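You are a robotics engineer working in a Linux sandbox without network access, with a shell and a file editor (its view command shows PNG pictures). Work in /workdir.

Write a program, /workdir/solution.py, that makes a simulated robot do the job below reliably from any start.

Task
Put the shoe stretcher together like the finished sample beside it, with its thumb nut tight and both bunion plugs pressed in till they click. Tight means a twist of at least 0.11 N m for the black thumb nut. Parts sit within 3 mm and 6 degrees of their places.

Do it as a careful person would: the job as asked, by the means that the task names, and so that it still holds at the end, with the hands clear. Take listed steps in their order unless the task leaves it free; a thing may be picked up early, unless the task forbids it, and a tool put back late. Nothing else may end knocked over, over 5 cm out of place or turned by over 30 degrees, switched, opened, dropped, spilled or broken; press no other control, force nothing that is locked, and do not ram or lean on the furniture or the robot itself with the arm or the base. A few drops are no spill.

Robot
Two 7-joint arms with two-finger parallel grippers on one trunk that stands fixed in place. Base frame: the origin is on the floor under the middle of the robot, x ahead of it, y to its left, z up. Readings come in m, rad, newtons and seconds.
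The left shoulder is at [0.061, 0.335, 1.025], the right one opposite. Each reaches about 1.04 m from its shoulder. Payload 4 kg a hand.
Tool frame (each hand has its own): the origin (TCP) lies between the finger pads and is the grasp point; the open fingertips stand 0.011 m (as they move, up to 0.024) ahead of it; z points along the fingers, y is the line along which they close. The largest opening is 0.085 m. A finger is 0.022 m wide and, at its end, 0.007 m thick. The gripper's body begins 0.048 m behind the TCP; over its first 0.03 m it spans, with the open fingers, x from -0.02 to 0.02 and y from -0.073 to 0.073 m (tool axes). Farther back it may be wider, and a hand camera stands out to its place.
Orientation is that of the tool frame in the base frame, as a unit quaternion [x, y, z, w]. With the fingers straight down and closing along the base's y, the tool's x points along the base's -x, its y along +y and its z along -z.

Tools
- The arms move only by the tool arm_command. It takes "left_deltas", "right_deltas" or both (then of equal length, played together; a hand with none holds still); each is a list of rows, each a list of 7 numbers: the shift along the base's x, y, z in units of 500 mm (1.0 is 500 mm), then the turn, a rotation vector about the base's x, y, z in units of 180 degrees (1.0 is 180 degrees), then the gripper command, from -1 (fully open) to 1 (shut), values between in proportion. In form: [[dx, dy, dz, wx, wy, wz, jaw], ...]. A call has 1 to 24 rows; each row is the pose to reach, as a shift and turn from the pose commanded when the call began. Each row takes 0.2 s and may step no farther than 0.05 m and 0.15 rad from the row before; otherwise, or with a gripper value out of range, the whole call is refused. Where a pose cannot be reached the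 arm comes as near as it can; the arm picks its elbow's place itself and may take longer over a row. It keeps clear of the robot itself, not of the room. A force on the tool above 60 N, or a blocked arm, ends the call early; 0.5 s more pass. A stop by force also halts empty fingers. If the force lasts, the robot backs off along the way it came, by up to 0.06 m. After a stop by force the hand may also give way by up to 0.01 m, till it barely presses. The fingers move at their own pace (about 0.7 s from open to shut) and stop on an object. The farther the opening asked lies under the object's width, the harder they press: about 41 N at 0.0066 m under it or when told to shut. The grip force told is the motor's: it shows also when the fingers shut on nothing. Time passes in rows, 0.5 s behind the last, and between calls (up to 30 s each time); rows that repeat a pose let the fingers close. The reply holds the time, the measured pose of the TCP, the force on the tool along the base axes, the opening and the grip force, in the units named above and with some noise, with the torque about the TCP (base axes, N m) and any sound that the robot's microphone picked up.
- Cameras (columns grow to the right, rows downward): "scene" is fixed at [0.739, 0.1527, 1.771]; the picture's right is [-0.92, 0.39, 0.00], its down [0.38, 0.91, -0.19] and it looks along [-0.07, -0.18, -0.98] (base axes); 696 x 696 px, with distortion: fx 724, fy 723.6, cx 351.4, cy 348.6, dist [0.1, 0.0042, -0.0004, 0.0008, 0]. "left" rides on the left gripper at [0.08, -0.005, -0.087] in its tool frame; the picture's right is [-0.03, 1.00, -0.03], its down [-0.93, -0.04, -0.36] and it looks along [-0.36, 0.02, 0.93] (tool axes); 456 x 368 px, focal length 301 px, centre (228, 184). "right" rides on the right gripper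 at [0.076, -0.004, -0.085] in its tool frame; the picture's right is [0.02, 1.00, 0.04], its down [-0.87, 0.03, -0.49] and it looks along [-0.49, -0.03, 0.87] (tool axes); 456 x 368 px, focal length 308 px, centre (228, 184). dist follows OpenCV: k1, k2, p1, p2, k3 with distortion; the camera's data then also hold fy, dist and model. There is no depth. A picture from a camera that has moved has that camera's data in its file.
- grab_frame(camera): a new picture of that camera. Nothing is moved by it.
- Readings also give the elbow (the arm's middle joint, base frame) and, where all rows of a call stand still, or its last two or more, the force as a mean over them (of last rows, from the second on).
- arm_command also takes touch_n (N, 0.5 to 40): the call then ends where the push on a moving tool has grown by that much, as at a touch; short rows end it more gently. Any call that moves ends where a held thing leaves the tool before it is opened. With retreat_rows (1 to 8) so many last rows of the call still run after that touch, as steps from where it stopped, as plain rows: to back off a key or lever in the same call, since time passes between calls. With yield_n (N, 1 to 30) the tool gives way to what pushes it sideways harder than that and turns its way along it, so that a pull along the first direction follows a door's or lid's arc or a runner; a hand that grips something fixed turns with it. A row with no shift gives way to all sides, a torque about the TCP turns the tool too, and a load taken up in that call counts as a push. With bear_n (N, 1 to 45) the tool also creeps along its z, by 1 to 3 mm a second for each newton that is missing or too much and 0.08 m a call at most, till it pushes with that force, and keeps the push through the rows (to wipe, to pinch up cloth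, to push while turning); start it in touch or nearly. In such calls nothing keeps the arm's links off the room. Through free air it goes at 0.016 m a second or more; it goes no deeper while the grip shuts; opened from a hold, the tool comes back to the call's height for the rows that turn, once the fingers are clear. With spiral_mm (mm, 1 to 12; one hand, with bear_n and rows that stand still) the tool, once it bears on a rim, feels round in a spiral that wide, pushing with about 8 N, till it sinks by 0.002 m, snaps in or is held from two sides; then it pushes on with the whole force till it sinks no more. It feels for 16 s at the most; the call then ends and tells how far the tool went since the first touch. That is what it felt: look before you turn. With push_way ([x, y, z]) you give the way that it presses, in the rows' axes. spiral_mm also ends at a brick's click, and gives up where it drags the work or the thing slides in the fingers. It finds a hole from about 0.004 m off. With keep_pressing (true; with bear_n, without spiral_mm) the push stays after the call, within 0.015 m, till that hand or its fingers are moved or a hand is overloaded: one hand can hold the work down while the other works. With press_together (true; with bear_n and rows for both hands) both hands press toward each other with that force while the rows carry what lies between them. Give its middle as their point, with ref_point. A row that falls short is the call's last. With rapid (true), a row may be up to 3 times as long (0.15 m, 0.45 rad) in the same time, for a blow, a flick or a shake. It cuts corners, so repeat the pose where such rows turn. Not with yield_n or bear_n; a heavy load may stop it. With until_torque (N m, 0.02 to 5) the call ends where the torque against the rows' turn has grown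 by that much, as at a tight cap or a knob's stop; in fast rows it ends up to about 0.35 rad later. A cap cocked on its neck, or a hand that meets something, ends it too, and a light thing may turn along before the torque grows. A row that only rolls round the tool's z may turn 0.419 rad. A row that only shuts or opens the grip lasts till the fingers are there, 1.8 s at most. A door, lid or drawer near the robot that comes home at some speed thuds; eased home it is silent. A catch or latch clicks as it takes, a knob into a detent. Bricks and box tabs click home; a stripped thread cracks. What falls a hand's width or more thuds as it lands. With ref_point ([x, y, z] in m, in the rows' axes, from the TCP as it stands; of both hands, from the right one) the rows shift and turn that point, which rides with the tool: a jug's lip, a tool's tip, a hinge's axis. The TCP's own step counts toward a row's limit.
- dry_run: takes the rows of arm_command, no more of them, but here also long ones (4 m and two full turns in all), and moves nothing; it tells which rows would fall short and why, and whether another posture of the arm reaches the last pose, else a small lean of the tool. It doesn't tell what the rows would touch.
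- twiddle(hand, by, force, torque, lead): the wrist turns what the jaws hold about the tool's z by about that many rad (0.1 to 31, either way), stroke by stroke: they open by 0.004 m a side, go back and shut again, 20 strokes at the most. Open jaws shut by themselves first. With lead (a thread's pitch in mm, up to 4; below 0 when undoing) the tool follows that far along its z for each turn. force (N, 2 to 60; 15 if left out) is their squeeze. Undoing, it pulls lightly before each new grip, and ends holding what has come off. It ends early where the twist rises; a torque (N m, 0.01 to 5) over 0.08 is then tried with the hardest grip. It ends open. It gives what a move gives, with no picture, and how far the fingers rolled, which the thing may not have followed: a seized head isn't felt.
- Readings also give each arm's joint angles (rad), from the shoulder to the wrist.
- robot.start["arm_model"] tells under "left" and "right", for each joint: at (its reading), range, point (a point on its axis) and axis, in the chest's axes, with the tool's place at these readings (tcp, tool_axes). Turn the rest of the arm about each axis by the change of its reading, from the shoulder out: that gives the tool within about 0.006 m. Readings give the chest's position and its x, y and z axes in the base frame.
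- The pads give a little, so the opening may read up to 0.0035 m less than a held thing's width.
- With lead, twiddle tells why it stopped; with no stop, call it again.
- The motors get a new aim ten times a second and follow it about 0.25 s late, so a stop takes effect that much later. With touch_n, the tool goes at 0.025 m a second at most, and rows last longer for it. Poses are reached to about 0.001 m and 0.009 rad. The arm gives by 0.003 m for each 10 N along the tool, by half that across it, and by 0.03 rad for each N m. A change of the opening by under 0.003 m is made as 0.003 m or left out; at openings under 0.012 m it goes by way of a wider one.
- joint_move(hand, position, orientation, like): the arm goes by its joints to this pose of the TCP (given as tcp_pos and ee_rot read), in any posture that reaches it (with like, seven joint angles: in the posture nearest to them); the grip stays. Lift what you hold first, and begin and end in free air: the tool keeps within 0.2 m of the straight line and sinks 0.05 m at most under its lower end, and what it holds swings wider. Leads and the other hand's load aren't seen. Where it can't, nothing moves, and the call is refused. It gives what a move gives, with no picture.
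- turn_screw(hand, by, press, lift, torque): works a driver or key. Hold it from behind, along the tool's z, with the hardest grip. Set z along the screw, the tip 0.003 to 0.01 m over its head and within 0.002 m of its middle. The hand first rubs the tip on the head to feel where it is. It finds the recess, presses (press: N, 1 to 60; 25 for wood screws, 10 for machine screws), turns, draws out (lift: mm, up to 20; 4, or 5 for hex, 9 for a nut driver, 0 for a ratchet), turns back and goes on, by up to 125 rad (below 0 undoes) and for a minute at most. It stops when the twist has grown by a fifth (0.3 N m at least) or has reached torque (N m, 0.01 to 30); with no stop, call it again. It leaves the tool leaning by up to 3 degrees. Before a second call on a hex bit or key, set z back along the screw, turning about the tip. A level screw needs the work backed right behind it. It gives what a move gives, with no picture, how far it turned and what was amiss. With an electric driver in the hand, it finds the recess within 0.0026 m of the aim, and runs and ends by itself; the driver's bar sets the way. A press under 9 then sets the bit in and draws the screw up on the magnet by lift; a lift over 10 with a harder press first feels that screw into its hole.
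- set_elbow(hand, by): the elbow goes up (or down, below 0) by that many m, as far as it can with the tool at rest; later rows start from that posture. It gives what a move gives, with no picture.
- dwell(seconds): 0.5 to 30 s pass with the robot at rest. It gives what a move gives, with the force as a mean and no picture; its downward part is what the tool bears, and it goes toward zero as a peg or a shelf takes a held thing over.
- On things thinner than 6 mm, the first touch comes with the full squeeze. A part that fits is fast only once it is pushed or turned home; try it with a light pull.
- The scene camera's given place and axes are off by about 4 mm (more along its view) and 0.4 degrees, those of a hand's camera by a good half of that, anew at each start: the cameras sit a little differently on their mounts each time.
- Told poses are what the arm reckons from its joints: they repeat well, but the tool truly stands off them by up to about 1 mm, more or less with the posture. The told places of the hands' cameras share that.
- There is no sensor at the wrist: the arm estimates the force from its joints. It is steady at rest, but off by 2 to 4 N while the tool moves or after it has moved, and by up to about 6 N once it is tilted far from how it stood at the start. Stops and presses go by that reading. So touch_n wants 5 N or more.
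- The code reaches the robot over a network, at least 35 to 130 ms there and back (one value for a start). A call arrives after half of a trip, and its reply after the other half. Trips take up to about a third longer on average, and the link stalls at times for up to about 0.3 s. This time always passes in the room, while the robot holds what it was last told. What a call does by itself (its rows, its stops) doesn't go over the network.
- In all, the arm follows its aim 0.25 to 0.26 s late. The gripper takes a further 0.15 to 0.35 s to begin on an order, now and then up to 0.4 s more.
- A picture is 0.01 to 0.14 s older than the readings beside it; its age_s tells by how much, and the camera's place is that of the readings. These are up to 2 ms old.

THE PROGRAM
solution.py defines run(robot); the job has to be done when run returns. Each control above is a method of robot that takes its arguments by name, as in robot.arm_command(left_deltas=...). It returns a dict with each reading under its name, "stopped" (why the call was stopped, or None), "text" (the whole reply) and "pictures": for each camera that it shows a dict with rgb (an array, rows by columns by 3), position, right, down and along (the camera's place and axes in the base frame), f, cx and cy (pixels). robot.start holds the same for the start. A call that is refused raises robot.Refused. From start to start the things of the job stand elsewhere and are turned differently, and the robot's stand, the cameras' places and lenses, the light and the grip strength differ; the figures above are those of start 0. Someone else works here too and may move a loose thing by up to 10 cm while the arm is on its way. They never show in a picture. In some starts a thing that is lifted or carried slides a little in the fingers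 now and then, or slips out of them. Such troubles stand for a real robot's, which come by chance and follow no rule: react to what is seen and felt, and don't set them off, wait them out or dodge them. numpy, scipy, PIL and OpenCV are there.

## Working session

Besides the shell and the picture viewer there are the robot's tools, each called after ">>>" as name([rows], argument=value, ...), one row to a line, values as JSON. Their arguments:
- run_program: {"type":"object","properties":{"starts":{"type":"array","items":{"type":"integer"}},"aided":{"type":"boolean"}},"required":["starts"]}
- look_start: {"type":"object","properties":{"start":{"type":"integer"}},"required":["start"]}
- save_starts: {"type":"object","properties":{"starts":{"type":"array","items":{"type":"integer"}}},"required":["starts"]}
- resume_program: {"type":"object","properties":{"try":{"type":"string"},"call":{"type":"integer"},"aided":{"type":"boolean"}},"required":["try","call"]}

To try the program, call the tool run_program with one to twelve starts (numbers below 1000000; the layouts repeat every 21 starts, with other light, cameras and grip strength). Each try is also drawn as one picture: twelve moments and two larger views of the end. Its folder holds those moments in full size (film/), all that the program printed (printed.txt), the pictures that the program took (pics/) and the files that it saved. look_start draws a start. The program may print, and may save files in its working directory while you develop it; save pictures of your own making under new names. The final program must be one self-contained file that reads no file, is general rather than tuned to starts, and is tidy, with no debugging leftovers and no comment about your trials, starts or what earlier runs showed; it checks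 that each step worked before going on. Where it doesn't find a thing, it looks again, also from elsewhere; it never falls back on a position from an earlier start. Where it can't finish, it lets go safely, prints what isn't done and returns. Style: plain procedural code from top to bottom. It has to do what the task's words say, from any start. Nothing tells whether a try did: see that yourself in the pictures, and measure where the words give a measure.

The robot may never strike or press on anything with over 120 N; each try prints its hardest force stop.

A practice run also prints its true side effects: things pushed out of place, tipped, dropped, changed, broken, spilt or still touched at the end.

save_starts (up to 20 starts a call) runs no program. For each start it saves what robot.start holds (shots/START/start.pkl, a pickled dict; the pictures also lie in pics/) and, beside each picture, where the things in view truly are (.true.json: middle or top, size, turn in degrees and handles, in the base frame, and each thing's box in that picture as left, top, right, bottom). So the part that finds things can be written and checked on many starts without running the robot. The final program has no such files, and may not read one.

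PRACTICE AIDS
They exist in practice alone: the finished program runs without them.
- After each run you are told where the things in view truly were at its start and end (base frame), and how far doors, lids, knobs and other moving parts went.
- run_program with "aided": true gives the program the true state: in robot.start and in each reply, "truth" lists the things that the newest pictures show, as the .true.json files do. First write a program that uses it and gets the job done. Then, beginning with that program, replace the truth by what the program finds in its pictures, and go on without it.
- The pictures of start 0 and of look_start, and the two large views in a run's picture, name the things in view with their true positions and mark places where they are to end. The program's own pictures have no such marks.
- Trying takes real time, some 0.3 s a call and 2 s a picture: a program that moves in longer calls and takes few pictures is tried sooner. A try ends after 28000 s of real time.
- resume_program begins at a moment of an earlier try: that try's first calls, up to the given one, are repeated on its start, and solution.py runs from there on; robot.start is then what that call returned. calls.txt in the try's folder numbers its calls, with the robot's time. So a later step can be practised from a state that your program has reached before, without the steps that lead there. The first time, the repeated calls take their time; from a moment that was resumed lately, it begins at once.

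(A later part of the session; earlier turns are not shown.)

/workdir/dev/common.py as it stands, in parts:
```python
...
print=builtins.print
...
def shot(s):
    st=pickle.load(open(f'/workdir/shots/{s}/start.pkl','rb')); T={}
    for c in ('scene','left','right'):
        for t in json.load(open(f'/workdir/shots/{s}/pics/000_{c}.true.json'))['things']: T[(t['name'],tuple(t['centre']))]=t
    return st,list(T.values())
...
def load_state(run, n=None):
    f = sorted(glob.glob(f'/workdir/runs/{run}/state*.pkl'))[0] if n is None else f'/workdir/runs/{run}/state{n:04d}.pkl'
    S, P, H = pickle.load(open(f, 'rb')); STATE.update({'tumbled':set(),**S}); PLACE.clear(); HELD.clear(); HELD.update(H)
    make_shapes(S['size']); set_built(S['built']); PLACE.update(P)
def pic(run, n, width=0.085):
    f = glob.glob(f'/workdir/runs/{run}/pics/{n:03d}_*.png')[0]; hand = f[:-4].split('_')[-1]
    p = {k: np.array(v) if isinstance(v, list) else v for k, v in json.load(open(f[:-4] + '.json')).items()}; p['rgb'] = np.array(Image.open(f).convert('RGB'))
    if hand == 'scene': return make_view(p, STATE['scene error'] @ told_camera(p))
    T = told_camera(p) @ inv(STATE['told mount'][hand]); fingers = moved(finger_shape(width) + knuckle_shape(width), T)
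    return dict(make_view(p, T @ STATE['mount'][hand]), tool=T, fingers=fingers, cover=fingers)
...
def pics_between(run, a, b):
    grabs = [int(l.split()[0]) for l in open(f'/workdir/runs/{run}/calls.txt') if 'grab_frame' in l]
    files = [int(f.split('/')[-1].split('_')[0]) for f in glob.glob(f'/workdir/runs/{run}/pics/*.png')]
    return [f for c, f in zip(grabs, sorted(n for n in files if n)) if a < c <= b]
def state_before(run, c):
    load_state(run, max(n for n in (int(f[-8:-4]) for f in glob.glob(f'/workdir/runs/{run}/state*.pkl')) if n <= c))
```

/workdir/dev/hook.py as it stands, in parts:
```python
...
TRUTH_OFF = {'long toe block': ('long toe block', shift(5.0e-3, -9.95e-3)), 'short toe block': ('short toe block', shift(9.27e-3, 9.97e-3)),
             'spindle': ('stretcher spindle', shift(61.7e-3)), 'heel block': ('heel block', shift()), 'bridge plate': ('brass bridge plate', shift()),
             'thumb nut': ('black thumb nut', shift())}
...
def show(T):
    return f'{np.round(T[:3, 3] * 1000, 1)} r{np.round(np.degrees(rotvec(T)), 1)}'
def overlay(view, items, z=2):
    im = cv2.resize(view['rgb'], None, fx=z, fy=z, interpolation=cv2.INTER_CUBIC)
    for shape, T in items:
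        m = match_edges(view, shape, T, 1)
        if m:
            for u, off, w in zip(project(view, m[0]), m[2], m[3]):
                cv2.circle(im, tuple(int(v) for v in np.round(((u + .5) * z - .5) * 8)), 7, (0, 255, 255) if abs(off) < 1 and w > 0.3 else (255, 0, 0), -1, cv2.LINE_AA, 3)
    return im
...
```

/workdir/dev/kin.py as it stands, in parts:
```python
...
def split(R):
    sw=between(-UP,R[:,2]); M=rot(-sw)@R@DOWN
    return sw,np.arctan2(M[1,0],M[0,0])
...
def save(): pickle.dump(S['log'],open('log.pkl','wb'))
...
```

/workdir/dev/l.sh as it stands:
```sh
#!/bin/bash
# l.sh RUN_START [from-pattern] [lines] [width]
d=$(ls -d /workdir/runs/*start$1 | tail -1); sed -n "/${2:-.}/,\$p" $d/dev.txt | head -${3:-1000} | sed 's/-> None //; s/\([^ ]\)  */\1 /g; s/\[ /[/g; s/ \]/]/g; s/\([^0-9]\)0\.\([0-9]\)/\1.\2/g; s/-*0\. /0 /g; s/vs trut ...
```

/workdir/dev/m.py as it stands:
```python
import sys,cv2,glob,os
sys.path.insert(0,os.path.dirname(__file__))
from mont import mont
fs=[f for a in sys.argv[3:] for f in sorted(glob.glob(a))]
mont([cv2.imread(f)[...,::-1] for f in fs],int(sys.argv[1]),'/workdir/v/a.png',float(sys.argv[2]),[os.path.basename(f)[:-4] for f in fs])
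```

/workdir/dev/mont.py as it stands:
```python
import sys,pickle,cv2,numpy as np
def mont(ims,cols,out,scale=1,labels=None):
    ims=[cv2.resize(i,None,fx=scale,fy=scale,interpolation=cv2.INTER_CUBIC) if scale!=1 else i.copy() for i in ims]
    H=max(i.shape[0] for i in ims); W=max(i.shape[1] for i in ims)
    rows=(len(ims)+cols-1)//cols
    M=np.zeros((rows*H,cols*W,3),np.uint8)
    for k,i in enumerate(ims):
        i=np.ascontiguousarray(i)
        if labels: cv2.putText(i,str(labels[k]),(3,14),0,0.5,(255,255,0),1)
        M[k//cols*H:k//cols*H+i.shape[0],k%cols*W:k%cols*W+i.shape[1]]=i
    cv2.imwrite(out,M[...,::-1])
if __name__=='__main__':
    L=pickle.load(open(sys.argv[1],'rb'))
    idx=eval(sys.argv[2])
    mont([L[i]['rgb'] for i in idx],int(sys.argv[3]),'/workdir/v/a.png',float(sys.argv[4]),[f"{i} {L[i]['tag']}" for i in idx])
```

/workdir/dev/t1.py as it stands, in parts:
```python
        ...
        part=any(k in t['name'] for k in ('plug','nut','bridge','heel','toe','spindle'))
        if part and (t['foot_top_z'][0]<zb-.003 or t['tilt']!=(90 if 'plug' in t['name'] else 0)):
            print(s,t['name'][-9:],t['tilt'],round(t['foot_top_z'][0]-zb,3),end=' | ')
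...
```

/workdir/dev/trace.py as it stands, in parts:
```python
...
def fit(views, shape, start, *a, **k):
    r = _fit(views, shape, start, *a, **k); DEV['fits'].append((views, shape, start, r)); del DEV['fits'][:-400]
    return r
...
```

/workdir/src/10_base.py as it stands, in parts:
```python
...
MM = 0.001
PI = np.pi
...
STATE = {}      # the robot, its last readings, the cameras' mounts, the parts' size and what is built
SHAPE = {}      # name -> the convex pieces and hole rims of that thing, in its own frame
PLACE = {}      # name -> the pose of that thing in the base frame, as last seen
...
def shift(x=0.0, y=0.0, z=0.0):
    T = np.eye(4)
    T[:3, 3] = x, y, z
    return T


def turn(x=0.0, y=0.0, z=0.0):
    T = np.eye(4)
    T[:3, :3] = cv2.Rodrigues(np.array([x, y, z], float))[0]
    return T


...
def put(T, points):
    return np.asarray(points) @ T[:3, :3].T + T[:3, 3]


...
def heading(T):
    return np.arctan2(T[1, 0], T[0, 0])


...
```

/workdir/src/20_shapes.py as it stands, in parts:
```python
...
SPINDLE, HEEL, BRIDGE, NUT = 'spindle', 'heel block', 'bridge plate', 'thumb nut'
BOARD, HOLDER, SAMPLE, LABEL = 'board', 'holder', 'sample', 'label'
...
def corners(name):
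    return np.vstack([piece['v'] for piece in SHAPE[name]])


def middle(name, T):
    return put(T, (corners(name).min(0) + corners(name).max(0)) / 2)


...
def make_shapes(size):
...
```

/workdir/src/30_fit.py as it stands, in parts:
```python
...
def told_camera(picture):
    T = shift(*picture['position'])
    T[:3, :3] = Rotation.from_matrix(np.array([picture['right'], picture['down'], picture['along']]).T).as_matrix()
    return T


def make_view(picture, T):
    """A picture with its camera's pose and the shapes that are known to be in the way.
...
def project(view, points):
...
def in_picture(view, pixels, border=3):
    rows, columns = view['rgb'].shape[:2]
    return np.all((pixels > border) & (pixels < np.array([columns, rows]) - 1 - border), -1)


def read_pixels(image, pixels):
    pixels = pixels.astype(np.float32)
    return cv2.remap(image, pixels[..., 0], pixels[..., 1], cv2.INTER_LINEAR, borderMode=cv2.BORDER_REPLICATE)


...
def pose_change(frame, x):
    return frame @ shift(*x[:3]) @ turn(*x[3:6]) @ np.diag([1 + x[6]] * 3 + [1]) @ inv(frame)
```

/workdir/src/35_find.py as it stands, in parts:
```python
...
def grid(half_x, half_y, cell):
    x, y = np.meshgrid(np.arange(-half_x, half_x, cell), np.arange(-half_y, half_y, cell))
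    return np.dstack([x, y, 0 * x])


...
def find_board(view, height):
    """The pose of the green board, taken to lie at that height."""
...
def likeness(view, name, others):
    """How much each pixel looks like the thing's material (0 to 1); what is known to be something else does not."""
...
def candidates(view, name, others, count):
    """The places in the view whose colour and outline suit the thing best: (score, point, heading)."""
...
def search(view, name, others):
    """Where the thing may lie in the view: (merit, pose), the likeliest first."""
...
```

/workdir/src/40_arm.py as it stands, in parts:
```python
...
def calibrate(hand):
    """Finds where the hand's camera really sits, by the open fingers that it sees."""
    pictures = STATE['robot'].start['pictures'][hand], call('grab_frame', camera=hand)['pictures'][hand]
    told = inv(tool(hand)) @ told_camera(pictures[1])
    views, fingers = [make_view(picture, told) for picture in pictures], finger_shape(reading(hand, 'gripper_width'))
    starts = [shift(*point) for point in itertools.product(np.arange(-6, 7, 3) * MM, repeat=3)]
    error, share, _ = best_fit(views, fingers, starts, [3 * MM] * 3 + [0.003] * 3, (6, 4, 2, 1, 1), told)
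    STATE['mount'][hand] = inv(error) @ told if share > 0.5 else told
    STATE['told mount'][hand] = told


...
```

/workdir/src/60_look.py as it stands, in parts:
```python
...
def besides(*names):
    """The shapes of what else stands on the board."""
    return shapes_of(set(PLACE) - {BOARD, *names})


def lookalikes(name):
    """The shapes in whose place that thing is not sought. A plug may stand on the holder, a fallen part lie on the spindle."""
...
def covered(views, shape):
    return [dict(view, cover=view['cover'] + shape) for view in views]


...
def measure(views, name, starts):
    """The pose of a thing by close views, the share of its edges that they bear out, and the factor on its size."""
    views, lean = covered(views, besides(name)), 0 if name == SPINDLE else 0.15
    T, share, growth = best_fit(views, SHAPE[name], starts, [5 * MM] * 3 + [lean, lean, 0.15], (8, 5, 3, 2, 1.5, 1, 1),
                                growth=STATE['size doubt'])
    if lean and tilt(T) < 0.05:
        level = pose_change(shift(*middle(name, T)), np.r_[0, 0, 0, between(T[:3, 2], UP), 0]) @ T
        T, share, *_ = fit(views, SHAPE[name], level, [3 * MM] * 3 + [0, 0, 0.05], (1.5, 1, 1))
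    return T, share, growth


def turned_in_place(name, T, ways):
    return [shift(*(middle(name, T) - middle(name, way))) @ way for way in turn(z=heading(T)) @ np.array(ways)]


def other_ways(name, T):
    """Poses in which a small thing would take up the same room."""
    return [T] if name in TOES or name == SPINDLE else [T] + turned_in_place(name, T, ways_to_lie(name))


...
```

```bash
cd /workdir && dev/l.sh 0 'fit_part(first' 26 170 | tail -17;  dev/l.sh 0 'fit_part(second' 40 170 | tail -30; python dev/m.py 3 0.62 runs/022_start0/o075* runs/022_start0/o076* runs/022_start0/o077* runs/022_start0/o080* runs/022_start0/o082* runs/022_start0/o086* runs/022_start8/o084* runs/022_start0/o12[56]*
```

```text
 put_on(right, [56. 21.5 29.4] r[0 0 0.]) #425 t=913.2
  check_hold(right) share .55 moved [2.2 -.1 2.7] r[0 -8.2 .1] T [2.6 -.8 -.9] o077
  check_hold(right) share .90 moved [-.1 .1 0.] r[0 0 -0.] T [-.6 .2 -3.1] o078
  sight_spindle(first plug) share .73 moved [1.8 -3. 1.] r[0 0 0.] T [9.9 -54.2 4.4] o079
  lower 10N -> False left [0 -.9 .2] dF [-.1 .8 -.3] #436
  check_hold(right) share .88 moved [0 0 -0.] r[0 0 -0.] T [-.6 .1 -3.9] o080
  sight_spindle(first plug) share .74 moved [0 .1 -0.] r[0 0 0.] T [10 -54.3 4.4] o081
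   miss [.8 -.1 12.3]
  lower 12N -> True left [1. -.4 21.1] dF [-.5 -.3 1.5] #442
  check_hold(right) share .80 moved [.1 0 -0.] r[0 0 -0.] T [-.6 -.3 -3.8] o082
  sight_spindle(first plug) share .76 moved [.2 -.1 0.] r[0 0 0.] T [9.9 -54.5 4.4] o083
   miss [.3 1.1 9.1]
  check_hold(right) share .70 moved [1.2 -.1 3.6] r[0 17. -.1] T [-.9 -2.8 -.3] o084
  sight_spindle(first plug) share .75 moved [-.1 .2 -0.] r[0 0 .1] T [10 -54.4 4.4] o085
   miss [2.5 -.4 14.7]
  lower 12N -> True left [.4 .6 25.] dF [.3 -3.1 -13.] #450
  check_hold(right) share .82 moved [.1 0 0.] r[0 -.1 -0.] T [-1. -2.1 .2] o086
fit_part -> False
fit_part(second plug) #645 t=1257.1
 inspect(second plug) #648 t=1263.5
  measure(second plug) -> ([629.1 -5.3 740.7] r[-99.9 42.2 100.7], .9313, 1) share .93 moved [-.8 -.8 .1] r[-1.9 .3 .1] T [.2 -.4 -1.3] o125
 inspect -> .
 take(right, second plug, G<[18.7 0 12.7] r[0 -114.1 -0.] c.4 o33>) #656 t=1274.4
  lower 8N -> False left [.3 .2 -0.] dF [-1. .8 .7] #667
   #668 arm_command right [620.5 4.1 759.8] r[61.3 145.4 -12.9] F[-2. .3 -.1] M[-.14 -.23 -.03] q[.333 1.388 -1.192 1.04 1.567 1.564 1.007] ['hardest press of base, trunk
 take -> RAISED share .92 moved [0 .1 -0.] r[0 0 0.] T [-38.7 -39.2 -1.3] o126
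fit_part -> RAISED
second plug: the fingers missed the second plug and shut to .0 mm
clear_hands() #668 t=1292.3
fit_part(second plug) #672 t=1301.8
 inspect(second plug) #673 t=1301.8
  measure(second plug) -> ([626.8 -.4 739.5] r[69.9 69.7 -69.1], .1365, 1) share .14 moved [1.2 -.2 .1] r[-.6 .7 0.] T [-39. -39.4 -2.5] o127
  measure(second plug) -> ([668.4 35.3 741.4] r[124.1 5.1 -125.5], .9565, 1) share .96 moved [1.4 .7 -2.] r[4.8 -.7 0.] T [-.3 -1. -.6] o128
 inspect -> .
 take(right, second plug, G<[18.7 0 12.7] r[0 -114.1 -0.] c.5 o33>) #681 t=1313.2
  lower 8N -> False left [-.1 .2 .3] dF [-.8 -.9 1.3] #695
 take share .97 moved [.1 .1 .2] r[-.2 0 -0.] T [-.6 -.9 -.5] o129
 put_on(right, [56. -21.5 29.4] r[0 0 -0.]) #697 t=1337.5
  check_hold(right) share .86 moved [0 0 .1] r[0 0 0.] T [-1. -1.2 -.8] o130
  check_hold(right) share .93 moved [0 0 0.] r[0 0 0.] T [-1. .3 .5] o131
  sight_spindle(second plug) share .76 moved [-.3 -.9 0.] r[0 0 .4] T [-18.9 -51.5 3.8] o132
  lower 10N -> False left [-.3 .5 -.8] dF [.5 0 0.] #709
  check_hold(right) share .93 moved [0 0 0.] r[0 0 -0.] T [-1.1 -.4 0.] o133
  sight_spindle(second plug) share .79 moved [0 .1 0.] r[0 0 .1] T [-18.9 -51.5 3.8] o134
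   miss [-.5 -.3 11.1]
  lower 12N -> True left [.7 .3 18.6] dF [-.1 .3 2.] #715
  check_hold(right) share .86 moved [.1 0 .1] r[0 -.1 -0.] T [-1.1 .5 .4] o135
```

View /workdir/v/a.png

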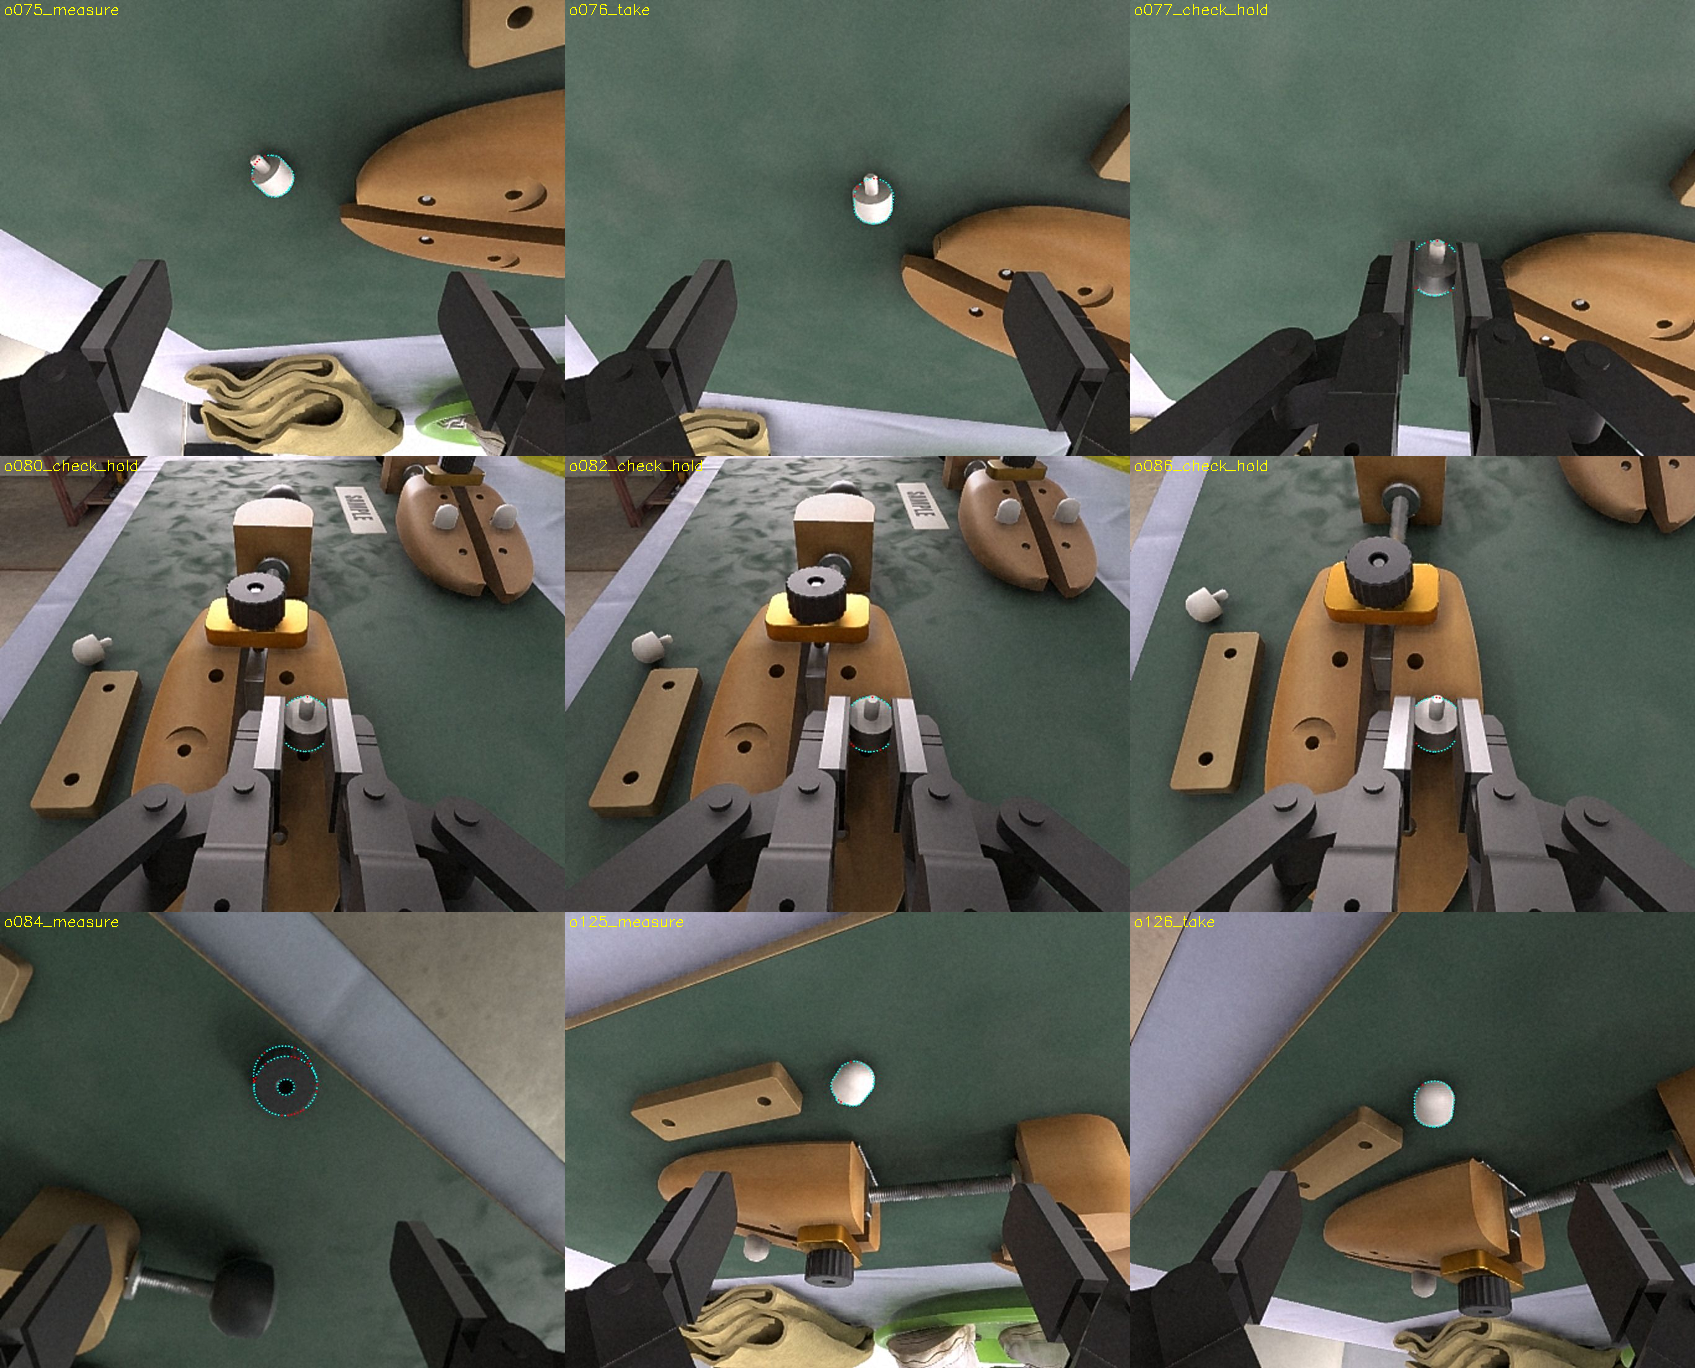

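```bash
cd /workdir && grep -n '#668\|#491' runs/022_start0/dev.txt | cut -c1-600; cat > dev/r1.py <<'E'
exec(open('/workdir/dev/common.py').read())
run='022_start0'; state_before(run,401)
ps=pics_between(run,404,411); print(ps)
views=[pic(run,n) for n in ps]
name='first plug'
print(show(PLACE[name]), STATE['size'])
true=shift(0.660,-0.172,0.7405)@turn(z=np.radians(-24+180))@turn(y=PI/2)@shift(z=-0.003)
for a in np.arange(8)*PI/4:
    st=turned_in_place(name,PLACE[name],[turn(z=a)@turn(y=PI/2)])[0]
    T,sh,g,sup=fit(covered(views,besides(name)),SHAPE[name],st,[5*MM]*3+[.15]*3,(8,5,3,2,1.5,1,1))
    print(round(np.degrees(a)), np.round(middle(name,st)*1000,1), np.round(middle(name,T)*1000,1), np.round(T[:3,2],2), round(sh,2), round(sup))
for m,T in search(views[-1],name,lookalikes(name))[:2]: print(m, np.round(middle(name,T)*1000,1), np.round(T[:3,2],2))
E
python dev/r1.py
```

```text
231:   #491 arm_command right [ 648.8 -183.4  935.8] r[ -58.1   -3.4 -161.2] F[-4.2  5.6 -0.8] M[ 0.78  0.54 -0.88] q[-0.431  2.084 -1.087  1.543  1.477 -1.698  1.021] ['heard: thud', 'hardest press of base, trunk or arm so far: 81 N', 'stops so far: 1']
303:   #668 arm_command right [620.5   4.1 759.8] r[ 61.3 145.4 -12.9] F[-2.   0.3 -0.1] M[-0.14 -0.23 -0.03] q[ 0.333  1.388 -1.192  1.04   1.567  1.564  1.007] ['hardest press of base, trunk or arm so far: 81 N', 'stops so far: 1', 'stopped in row 3 (right hand): the held thing left the tool; the commanded pose is now the measured one']
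307:clear_hands() #668 t=1292.3 real=1444
[454, 456, 458]
[ 658.  -172.9  742.8] r[-6.5 89.8  6.5] 0.9736564843365227
0 [ 660.9 -172.4  742.8] [ 665.9 -178.6  740.6] [-0.99 -0.06  0.11] 0.71 63
45 [ 660.9 -172.4  742.8] [ 665.7 -177.4  741. ] [-0.78 -0.63 -0.02] 0.46 30
90 [ 660.9 -172.4  742.8] [ 663.4 -176.   741. ] [-0.06 -0.99  0.11] 0.38 26
135 [ 660.9 -172.4  742.8] [ 663.  -176.1  740.8] [ 0.66 -0.73  0.14] 0.41 33
180 [ 660.9 -172.4  742.8] [ 661.6 -177.1  741.7] [ 0.97 -0.22 -0.05] 0.42 38
225 [ 660.9 -172.4  742.8] [ 659.9 -174.8  744.4] [0.76 0.63 0.13] 0.3 17
270 [ 660.9 -172.4  742.8] [ 658.8 -174.3  745.9] [ 0.04  1.   -0.04] 0.3 15
315 [ 660.9 -172.4  742.8] [ 662.9 -177.5  742.9] [-0.69  0.72  0.07] 0.45 26
0.06062770416623425 [ 934.7 -427.7  731.6] [-0.01  1.    0.  ]
0.055861219460545314 [ 916.4 -411.2  734.5] [ 0. -0.  1.]
```

```bash
cd /workdir && cat dev/ed.py && cat > dev/r2.py <<'E'
exec(open('/workdir/dev/common.py').read())
def nudged(name, T):
    centre, swing = shift(*middle(name, T)) @ turn(z=heading(T)), 5 * MM / np.ptp(corners(name), axis=0).max()
    return [pose_change(centre, np.array([2.5*MM*x, 2.5*MM*y, 0, 0, 0, swing*a, 0])) @ T for x, y, a in itertools.product((0,-1,1), repeat=3)]
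for run,a,b,T0 in (('022_start11',6,13,shift(.7184,-.0922,.7343)@turn(z=np.radians(-77.6))),('022_start6',6,13,None),('022_start6',43,49,shift(.6989,-.1108,.725)@turn(z=-PI/2)),('022_start3',6,13,None),('022_start5',6,13,None)):
    load_state(run); views=[pic(run,n) for n in pics_between(run,a,b)][:3]; name=SPINDLE
    T=PLACE[name] if T0 is None else T0; print(run,'size was',STATE['size'], len(views))
    views=covered(views,besides(name)); make_shapes(1.0)
    for it in range(3):
        t=time.time()
        rs=[fit(views,SHAPE[name],st,[5*MM]*3+[0,0,.15],(3,3,2,1.5,1,1),growth=0.025) for st in nudged(name,T)]
        T,sh,g,sup=max(rs,key=lambda r:r[3]); make_shapes(STATE['size']*g)
        print('  ',show(T),round(sh,3),round(STATE['size'],4),round(time.time()-t,1), np.round(sorted([r[1] for r in rs])[::-3],2))
E
python dev/r2.py
```

```text
import sys
def sub(f,*pairs):
    import glob
    f=glob.glob(f'/workdir/src/{f}*')[0] if f[0].isdigit() else f
    s=open(f).read()
    for a,b in zip(pairs[::2],pairs[1::2]):
        if isinstance(a,tuple):
            i=s.index(a[0]); j=s.index(a[1],i+1) if a[1] else len(s); s=s[:i]+b+s[j:]
        else:
            assert s.count(a)==1,(s.count(a),a); s=s.replace(a,b)
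    open(f,'w').write(s)
022_start11 size was 1.0344258010611596 3
   [724.  -94.3 737.3] r[ -0.   -0.  -75.4] 0.342 1.0151 4.0 [0.34 0.3  0.28 0.26 0.25 0.24 0.23 0.22 0.22]
   [725.8 -92.  738.2] r[ -0.   -0.  -77.1] 0.603 1.0308 3.8 [0.6  0.55 0.46 0.45 0.42 0.41 0.35 0.34 0.33]
   [726.2 -92.2 737.6] r[ -0.   -0.  -77.2] 0.601 1.034 4.1 [0.6  0.6  0.6  0.6  0.6  0.6  0.6  0.6  0.59]
022_start6 size was 0.9709190380207957 3
   [ 770.2 -156.4  724.8] r[ -0.   -0.  -71.8] 0.602 0.9722 4.0 [0.6  0.6  0.6  0.6  0.6  0.6  0.59 0.57 0.54]
   [ 770.5 -156.6  724.4] r[ -0.   -0.  -71.7] 0.604 0.9727 3.9 [0.6 0.6 0.6 0.6 0.6 0.6 0.6 0.6 0.6]
   [ 770.  -156.3  725. ] r[ -0.   -0.  -71.8] 0.606 0.971 3.9 [0.61 0.6  0.6  0.6  0.6  0.6  0.6  0.6  0.6 ]
022_start6 size was 0.9709190380207957 3
   [ 699.6 -111.3  724.1] r[ -0.   -0.  -90.1] 0.549 0.9756 3.9 [0.55 0.55 0.55 0.55 0.55 0.54 0.54 0.54 0.49]
   [ 699.3 -111.1  724.3] r[ -0.  -0. -90.] 0.552 0.9743 3.8 [0.55 0.55 0.55 0.55 0.55 0.55 0.55 0.55 0.55]
   [ 699.3 -111.1  724.4] r[ -0.  -0. -90.] 0.552 0.9739 3.6 [0.55 0.55 0.55 0.55 0.55 0.54 0.54 0.54 0.54]
022_start3 size was 1.0182885211367299 3
   [741.4 112.5 731.3] r[ -0.    0.  -86.6] 0.652 1.0179 4.1 [0.65 0.65 0.64 0.64 0.64 0.62 0.62 0.59 0.57]
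   [741.4 112.5 731.2] r[ -0.    0.  -86.6] 0.659 1.0183 3.9 [0.66 0.65 0.65 0.65 0.64 0.64 0.63 0.62 0.62]
   [741.4 112.5 731.3] r[ -0.    0.  -86.6] 0.659 1.0183 3.9 [0.66 0.65 0.64 0.64 0.64 0.64 0.63 0.62 0.62]
022_start5 size was 0.9926523777369244 3
   [720.4 -76.6 724.7] r[  0.    0.  -94.9] 0.65 0.9899 4.1 [0.65 0.64 0.64 0.64 0.64 0.64 0.64 0.64 0.63]
   [720.3 -76.6 724.8] r[  0.    0.  -94.9] 0.655 0.9894 4.0 [0.65 0.65 0.65 0.65 0.65 0.64 0.64 0.64 0.64]
   [720.4 -76.6 724.6] r[  0.    0.  -94.9] 0.652 0.9903 4.0 [0.65 0.65 0.65 0.65 0.64 0.64 0.64 0.64 0.64]
```

```bash
cd /workdir && cat > dev/r3.py <<'E'
exec(open('/workdir/dev/common.py').read())
run='022_start11'; load_state(run); views=[pic(run,n) for n in pics_between(run,6,13)][:3]; name=SPINDLE
views=covered(views,besides(name))
T=PLACE[name]
for st in (T, T@turn(z=-0.015), T@turn(z=-0.025), T@turn(z=0.015)):
  for lean in (0,0.03):
    r=fit(views,SHAPE[name],st,[5*MM]*3+[lean,lean,.15],(2,2,1.5,1,1,1,1),growth=0.025); print(show(r[0]),r[1:])
Image.fromarray(np.hstack([overlay(v,[(SHAPE[name],T)])[:500] for v in views[:2]])).save('v/a.png')
E
python dev/r3.py
```

```text
[726.3 -92.3 737.4] r[ -0.   -0.  -77.2] (np.float64(0.6000230377638649), np.float64(1.0001049517494531), np.float64(679.7321953598467))
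[726.4 -92.  737.6] r[  0.4  -0.8 -77.6] (np.float64(0.6041785004388627), np.float64(0.9958708709055633), np.float64(696.4804080289907))
[726.4 -92.3 737.4] r[ -0.   -0.  -77.2] (np.float64(0.602802336409834), np.float64(1.0000693001025847), np.float64(686.0438000028201))
[726.4 -92.  737.6] r[  0.4  -0.8 -77.5] (np.float64(0.6040017859076992), np.float64(0.995912601963325), np.float64(696.0730442804486))
[726.4 -92.3 737.4] r[ -0.   -0.  -77.2] (np.float64(0.6016501540291495), np.float64(1.000001289807477), np.float64(683.423730008149))
[726.4 -92.1 737.5] r[  0.4  -0.8 -77.6] (np.float64(0.60303425620187), np.float64(0.9959537781757464), np.float64(693.8447994038145))
[726.3 -92.3 737.4] r[ -0.   -0.  -77.2] (np.float64(0.6003173860125401), np.float64(1.0003298024232683), np.float64(680.3992599355782))
[726.4 -92.  737.6] r[  0.4  -0.8 -77.5] (np.float64(0.6055972709604867), np.float64(0.9958667602139013), np.float64(699.021792057668))
```

View /workdir/v/a.png

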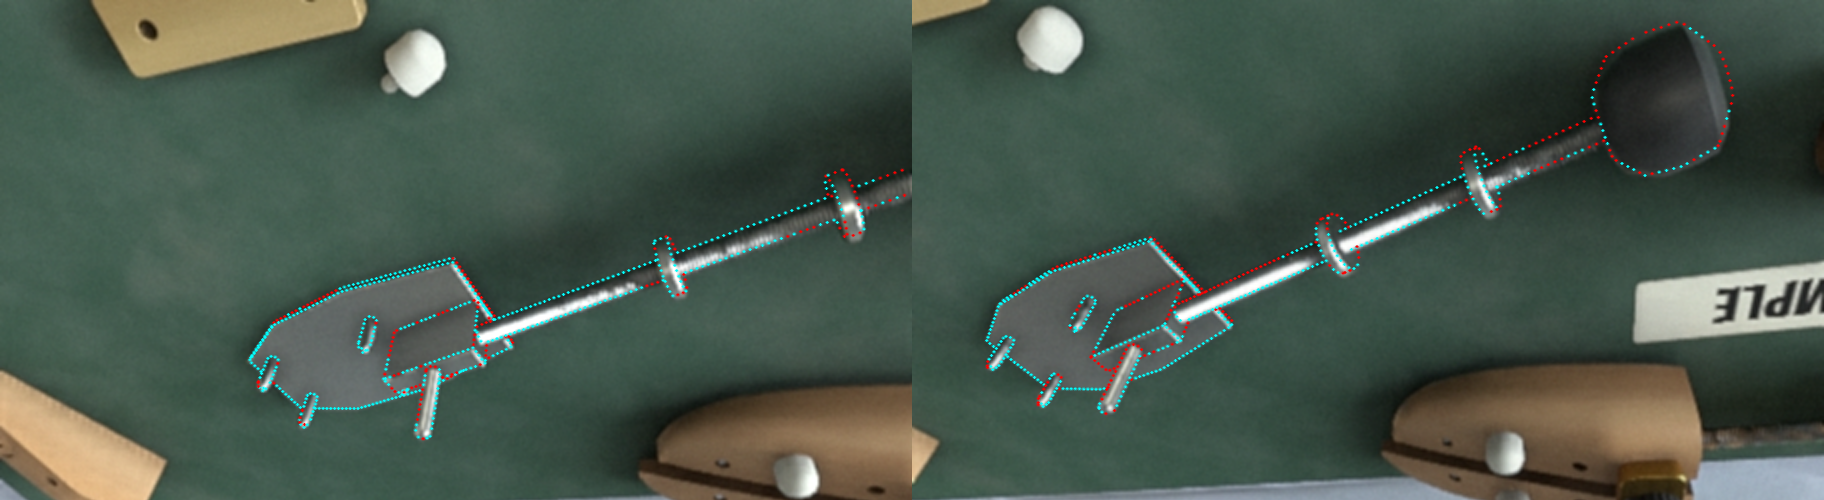

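```bash
cd /workdir && cat > dev/shares.py <<'E'
import re,glob,collections,numpy as np,sys
D=collections.defaultdict(list)
for f in sorted(glob.glob('/workdir/runs/*/dev.txt')):
    if int(f.split('/')[-2][:3])<int(sys.argv[1]): continue
    last=None
    for l in open(f):
        m=re.match(r'\s*(take|off_seat)\((?:\w+, )?([a-z ]+)',l)
        if m: last=m.group(2)
        m=re.match(r'\s*(\w+)(?:\(([a-z ]+)\))? ->.* share ([\d.]+)',l)
        if m:
            fn,name,s=m.groups()
            if fn in('take','off_seat','check_hold'): name=last
            name='plug' if 'plug' in str(name) else 'toe' if 'toe' in str(name) else name
            D[fn,str(name)].append(float(s))
for k in sorted(D): print(k,len(D[k]),np.round(np.percentile(D[k],[0,5,10,25,50,75,100]),2))
E
python dev/shares.py 19
```

```text
('check_hold', 'bridge plate') 28 [0.72 0.74 0.78 0.81 0.84 0.87 0.93]
('check_hold', 'heel block') 36 [0.51 0.7  0.8  0.86 0.88 0.9  0.97]
('check_hold', 'plug') 86 [0.55 0.74 0.78 0.81 0.86 0.91 0.98]
('check_hold', 'thumb nut') 23 [0.57 0.65 0.7  0.74 0.78 0.8  0.89]
('check_hold', 'toe') 186 [0.3  0.37 0.6  0.89 0.96 0.97 0.98]
('measure', 'bridge plate') 9 [0.81 0.83 0.85 0.87 0.91 0.94 0.95]
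('measure', 'heel block') 13 [0.15 0.58 0.86 0.88 0.9  0.91 0.93]
('measure', 'plug') 43 [0.14 0.3  0.42 0.76 0.87 0.9  0.96]
('measure', 'spindle') 118 [0.23 0.54 0.56 0.61 0.67 0.73 0.83]
('measure', 'thumb nut') 37 [0.   0.11 0.15 0.57 0.61 0.69 0.83]
('measure', 'toe') 77 [0.18 0.72 0.8  0.85 0.89 0.94 0.98]
('off_seat', 'bridge plate') 7 [0.6  0.62 0.63 0.66 0.71 0.82 0.88]
('off_seat', 'heel block') 7 [0.51 0.52 0.54 0.58 0.75 0.89 0.93]
('off_seat', 'plug') 27 [0.56 0.57 0.57 0.61 0.72 0.96 0.97]
('off_seat', 'thumb nut') 25 [0.55 0.56 0.58 0.63 0.68 0.71 0.78]
('off_seat', 'toe') 20 [0.6  0.66 0.67 0.74 0.86 0.91 0.97]
('sight_spindle', 'bridge plate') 8 [0.68 0.68 0.69 0.72 0.76 0.78 0.81]
('sight_spindle', 'heel block') 8 [0.52 0.54 0.55 0.58 0.61 0.66 0.74]
('sight_spindle', 'plug') 37 [0.57 0.62 0.66 0.71 0.77 0.8  0.91]
('sight_spindle', 'thumb nut') 16 [0.58 0.61 0.62 0.68 0.7  0.75 0.78]
('sight_spindle', 'toe') 100 [0.58 0.73 0.78 0.87 0.91 0.92 0.95]
('take', 'bridge plate') 9 [0.76 0.77 0.78 0.78 0.79 0.8  0.86]
('take', 'heel block') 12 [0.84 0.84 0.84 0.86 0.88 0.9  0.94]
('take', 'plug') 21 [0.78 0.8  0.81 0.83 0.89 0.95 0.98]
('take', 'spindle') 43 [0.42 0.43 0.44 0.56 0.61 0.69 0.77]
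('take', 'thumb nut') 8 [0.15 0.31 0.47 0.62 0.64 0.67 0.78]
('take', 'toe') 54 [0.07 0.76 0.81 0.86 0.9  0.93 0.97]
```

```bash
cd /workdir && cat > dev/r1.py <<'E'
exec(open('/workdir/dev/common.py').read())
run='022_start0'; state_before(run,401)
ps=pics_between(run,404,411); print(ps)
views=[pic(run,n) for n in ps]
name='first plug'
print({k:np.round(v[:3,3]*1000) for k,v in PLACE.items()})
v=views[-1]
u=project(v,np.array([.661,-.177,.742])).astype(int); print(u)
L=likeness(v,name,lookalikes(name))
board = project(v, put(PLACE[BOARD], grid(0.35, 0.15, 0.01))); b=np.median(read_pixels(v['tint'],board)[in_picture(v,board)],0); print(b)
w=np.s_[u[1]-20:u[1]+21:5,u[0]-20:u[0]+21:5]
print(np.round(L[w],1))
for k in range(3): print(np.round((v['tint']-b)[w][...,k],2))
T,sh,_=measure(views,name,other_ways(name,PLACE[name])); print(show(T),sh)
T,sh,_=measure(views,name,other_ways(name,T)); print(show(T),sh)
T,sh,_=measure(views,name,other_ways(name,T)); print(show(T),sh)
E
python dev/r1.py
```

```text
[454, 456, 458]
{'board': array([735.,  17., 735.]), 'sample': array([853., 159., 735.]), 'label': array([789., 218., 735.]), 'holder': array([624., -66., 735.]), 'first plug': array([ 658., -173.,  743.]), 'second plug': array([612., -11., 743.]), 'spindle': array([699., -39., 735.])}
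[220 138]
[-0.1768 -0.1145  4.6074]
[[0.  0.  0.  0.  0.  0.  0.  0.  0. ]
 [0.  0.  0.  0.  0.  0.  0.  0.  0. ]
 [0.  1.  1.  0.  0.  0.  0.  0.  0. ]
 [0.  1.  1.  1.  0.  1.  1.  0.  0. ]
 [0.  0.  0.7 0.8 0.  1.  1.  0.  0. ]
 [0.  0.  0.  0.  1.  1.  1.  1.  0. ]
 [0.  0.3 1.  1.  1.  1.  1.  1.  0. ]
 [0.  0.  0.2 1.  1.  1.  1.  0.  0. ]
 [0.  0.  0.  0.  0.8 0.6 0.  0.  0. ]]
[[ 0.02  0.02  0.    0.    0.    0.02 -0.   -0.02  0.01]
 [ 0.01  0.04  0.05  0.05  0.1   0.05  0.01  0.03 -0.01]
 [ 0.02  0.23  0.23  0.23  0.21  0.21  0.08  0.    0.02]
 [-0.    0.23  0.24  0.22  0.22  0.23  0.22  0.03 -0.01]
 [-0.    0.22  0.25  0.24  0.22  0.22  0.23  0.19 -0.01]
 [ 0.02  0.23  0.23  0.22  0.19  0.23  0.23  0.23 -0.02]
 [ 0.01  0.17  0.23  0.21  0.19  0.2   0.23  0.2   0.  ]
 [ 0.   -0.01  0.16  0.23  0.22  0.2   0.22  0.04 -0.01]
 [-0.01 -0.   -0.01  0.12  0.17  0.18  0.03 -0.03 -0.03]]
[[ 0.01  0.02 -0.   -0.02 -0.01  0.02  0.    0.    0.02]
 [ 0.    0.   -0.    0.03  0.02  0.01 -0.01  0.02  0.  ]
 [-0.02  0.07  0.09  0.06  0.03  0.05  0.01 -0.01  0.01]
 [-0.01  0.09  0.09  0.08  0.04  0.07  0.07  0.01 -0.02]
 [ 0.01  0.06  0.06  0.07  0.06  0.09  0.09  0.05 -0.  ]
 [ 0.01  0.06  0.04  0.05  0.1   0.1   0.09  0.09 -0.  ]
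 [ 0.01  0.05  0.08  0.09  0.1   0.09  0.09  0.08 -0.01]
 [ 0.01 -0.01  0.05  0.09  0.1   0.09  0.1   0.01 -0.01]
 [ 0.   -0.01 -0.01  0.05  0.07  0.08  0.03 -0.01 -0.03]]
[[-0.16 -0.26 -0.34 -0.45 -0.41 -0.34 -0.29 -0.3  -0.33]
 [-0.22 -0.3  -0.54 -0.67 -0.6  -0.63 -0.54 -0.37 -0.36]
 [-0.28  0.49  0.8  -0.37 -0.24  0.11 -0.7  -0.56 -0.43]
 [-0.35  0.73  0.82  0.62 -0.01  0.52  0.52 -0.64 -0.51]
 [-0.32  0.16  0.41  0.45  0.24  0.87  0.66  0.23 -0.5 ]
 [-0.27  0.25  0.22  0.23  0.91  0.91  0.84  0.73 -0.47]
 [-0.2   0.32  0.66  0.92  0.95  0.94  0.89  0.63 -0.36]
 [-0.17 -0.19  0.3   0.84  0.91  0.94  0.89 -0.27 -0.27]
 [-0.09 -0.14 -0.17  0.05  0.43  0.39 -0.19 -0.26 -0.25]]
[ 668.8 -178.5  740.3] r[ 118.3    4.6 -132.6] 0.710423776049167
[ 660.  -180.4  740.4] r[-13.3  87.9  15.5] 0.8951373765669247
[ 659.9 -180.4  740.4] r[-12.2  88.4  13.4] 0.9080747244971814
```

```bash
cd /workdir && cat > dev/r1.py <<'E'
exec(open('/workdir/dev/common.py').read())
run='022_start0'; state_before(run,401)
ps=pics_between(run,404,411); print(ps)
views=[pic(run,n) for n in ps]
name='first plug'
v=views[-1]
for s,p,a in candidates(v,name,lookalikes(name),14): print(round(s,2),np.round(p*1000), np.round(put(inv(PLACE[BOARD]),p)*1000))
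E
python dev/r1.py; cat > dev/r4.py <<'E'
exec(open('/workdir/dev/common.py').read())
# where do loose things lie in the board's frame
for s in range(21):
    st,tr=shot(s); STATE.update({'size doubt':.025,'built':[]}); make_shapes(1.0); p=st['pictures']['scene']
    z=[t for t in tr if t['name']=='stretcher spindle'][0]['foot_top_z'][0]
    B=find_board(make_view(p,told_camera(p)),z)
    print(s,[tuple(np.round(put(inv(B),t['centre'])[:2]*1000).astype(int).tolist()) for t in tr if 'plug' in t['name']], '|', [(t['name'].split()[-2],)+tuple(np.round(put(inv(B),t['centre'])[:2]*1000).astype(int).tolist()) for t in tr if any(k in t['name'] for k in ('toe','heel block','nut','bridge')) and (np.abs(put(inv(B),t['centre'])[:2])>[.33,.15]).any()])
E
python dev/r4.py
```

```text
[454, 456, 458]
0.57 [ 881. -384.  746.] [402. 143.  10.]
0.56 [ 872. -375.  746.] [393. 134.  10.]
0.55 [ 857. -361.  746.] [380. 119.  10.]
0.55 [ 864. -367.  746.] [386. 126.  10.]
0.53 [ 888. -391.  746.] [410. 150.  10.]
0.52 [ 898. -398.  746.] [417. 159.  10.]
0.51 [ 905. -404.  746.] [423. 167.  10.]
0.5 [ 849. -355.  746.] [374. 111.  10.]
0.49 [ 914. -412.  746.] [431. 176.  10.]
0.49 [ 655. -174.  746.] [191. -81.  10.]
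0.48 [ 949. -410.  746.] [429. 210.  10.]
0.46 [ 922. -419.  746.] [438. 183.  10.]
0.46 [ 842. -348.  746.] [366. 104.  10.]
0.45 [ 958. -414.  746.] [434. 219.  10.]
0 [(29, -122), (188, -73)] | []
1 [(15, -100), (134, -85)] | []
2 [(44, -162), (100, -146)] | [('thumb', -107, -158)]
3 [(42, -70), (94, -146)] | [('heel', 19, -159)]
4 [(21, -188), (71, -92)] | [('thumb', -102, -187)]
5 [(62, -112), (202, -145)] | [('thumb', 47, -173)]
6 [(7, -147), (62, -130)] | [('heel', -97, -188)]
7 [(17, -116), (147, -180)] | [('thumb', -96, -161)]
8 [(91, -143), (155, -159)] | [('thumb', -53, -155)]
9 [(43, -188), (151, -168)] | []
10 [(39, -80), (82, -184)] | [('heel', -98, -154)]
11 [(36, -76), (193, -149)] | [('thumb', -15, -155)]
12 [(77, -181), (190, -159)] | []
13 [(32, -93), (92, -145)] | [('thumb', -42, -160)]
14 [(80, -148), (117, -146)] | [('thumb', 3, -171)]
15 [(157, -140), (179, -26)] | [('thumb', -1, -158)]
16 [(33, -191), (140, -88)] | [('thumb', -66, -166)]
17 [(21, -92), (169, -148)] | [('thumb', -116, -185)]
18 [(111, -61), (184, -161)] | [('thumb', -15, -160)]
19 [(47, -195), (146, -194)] | []
20 [(3, -165), (125, -186)] | [('thumb', -34, -188)]
```

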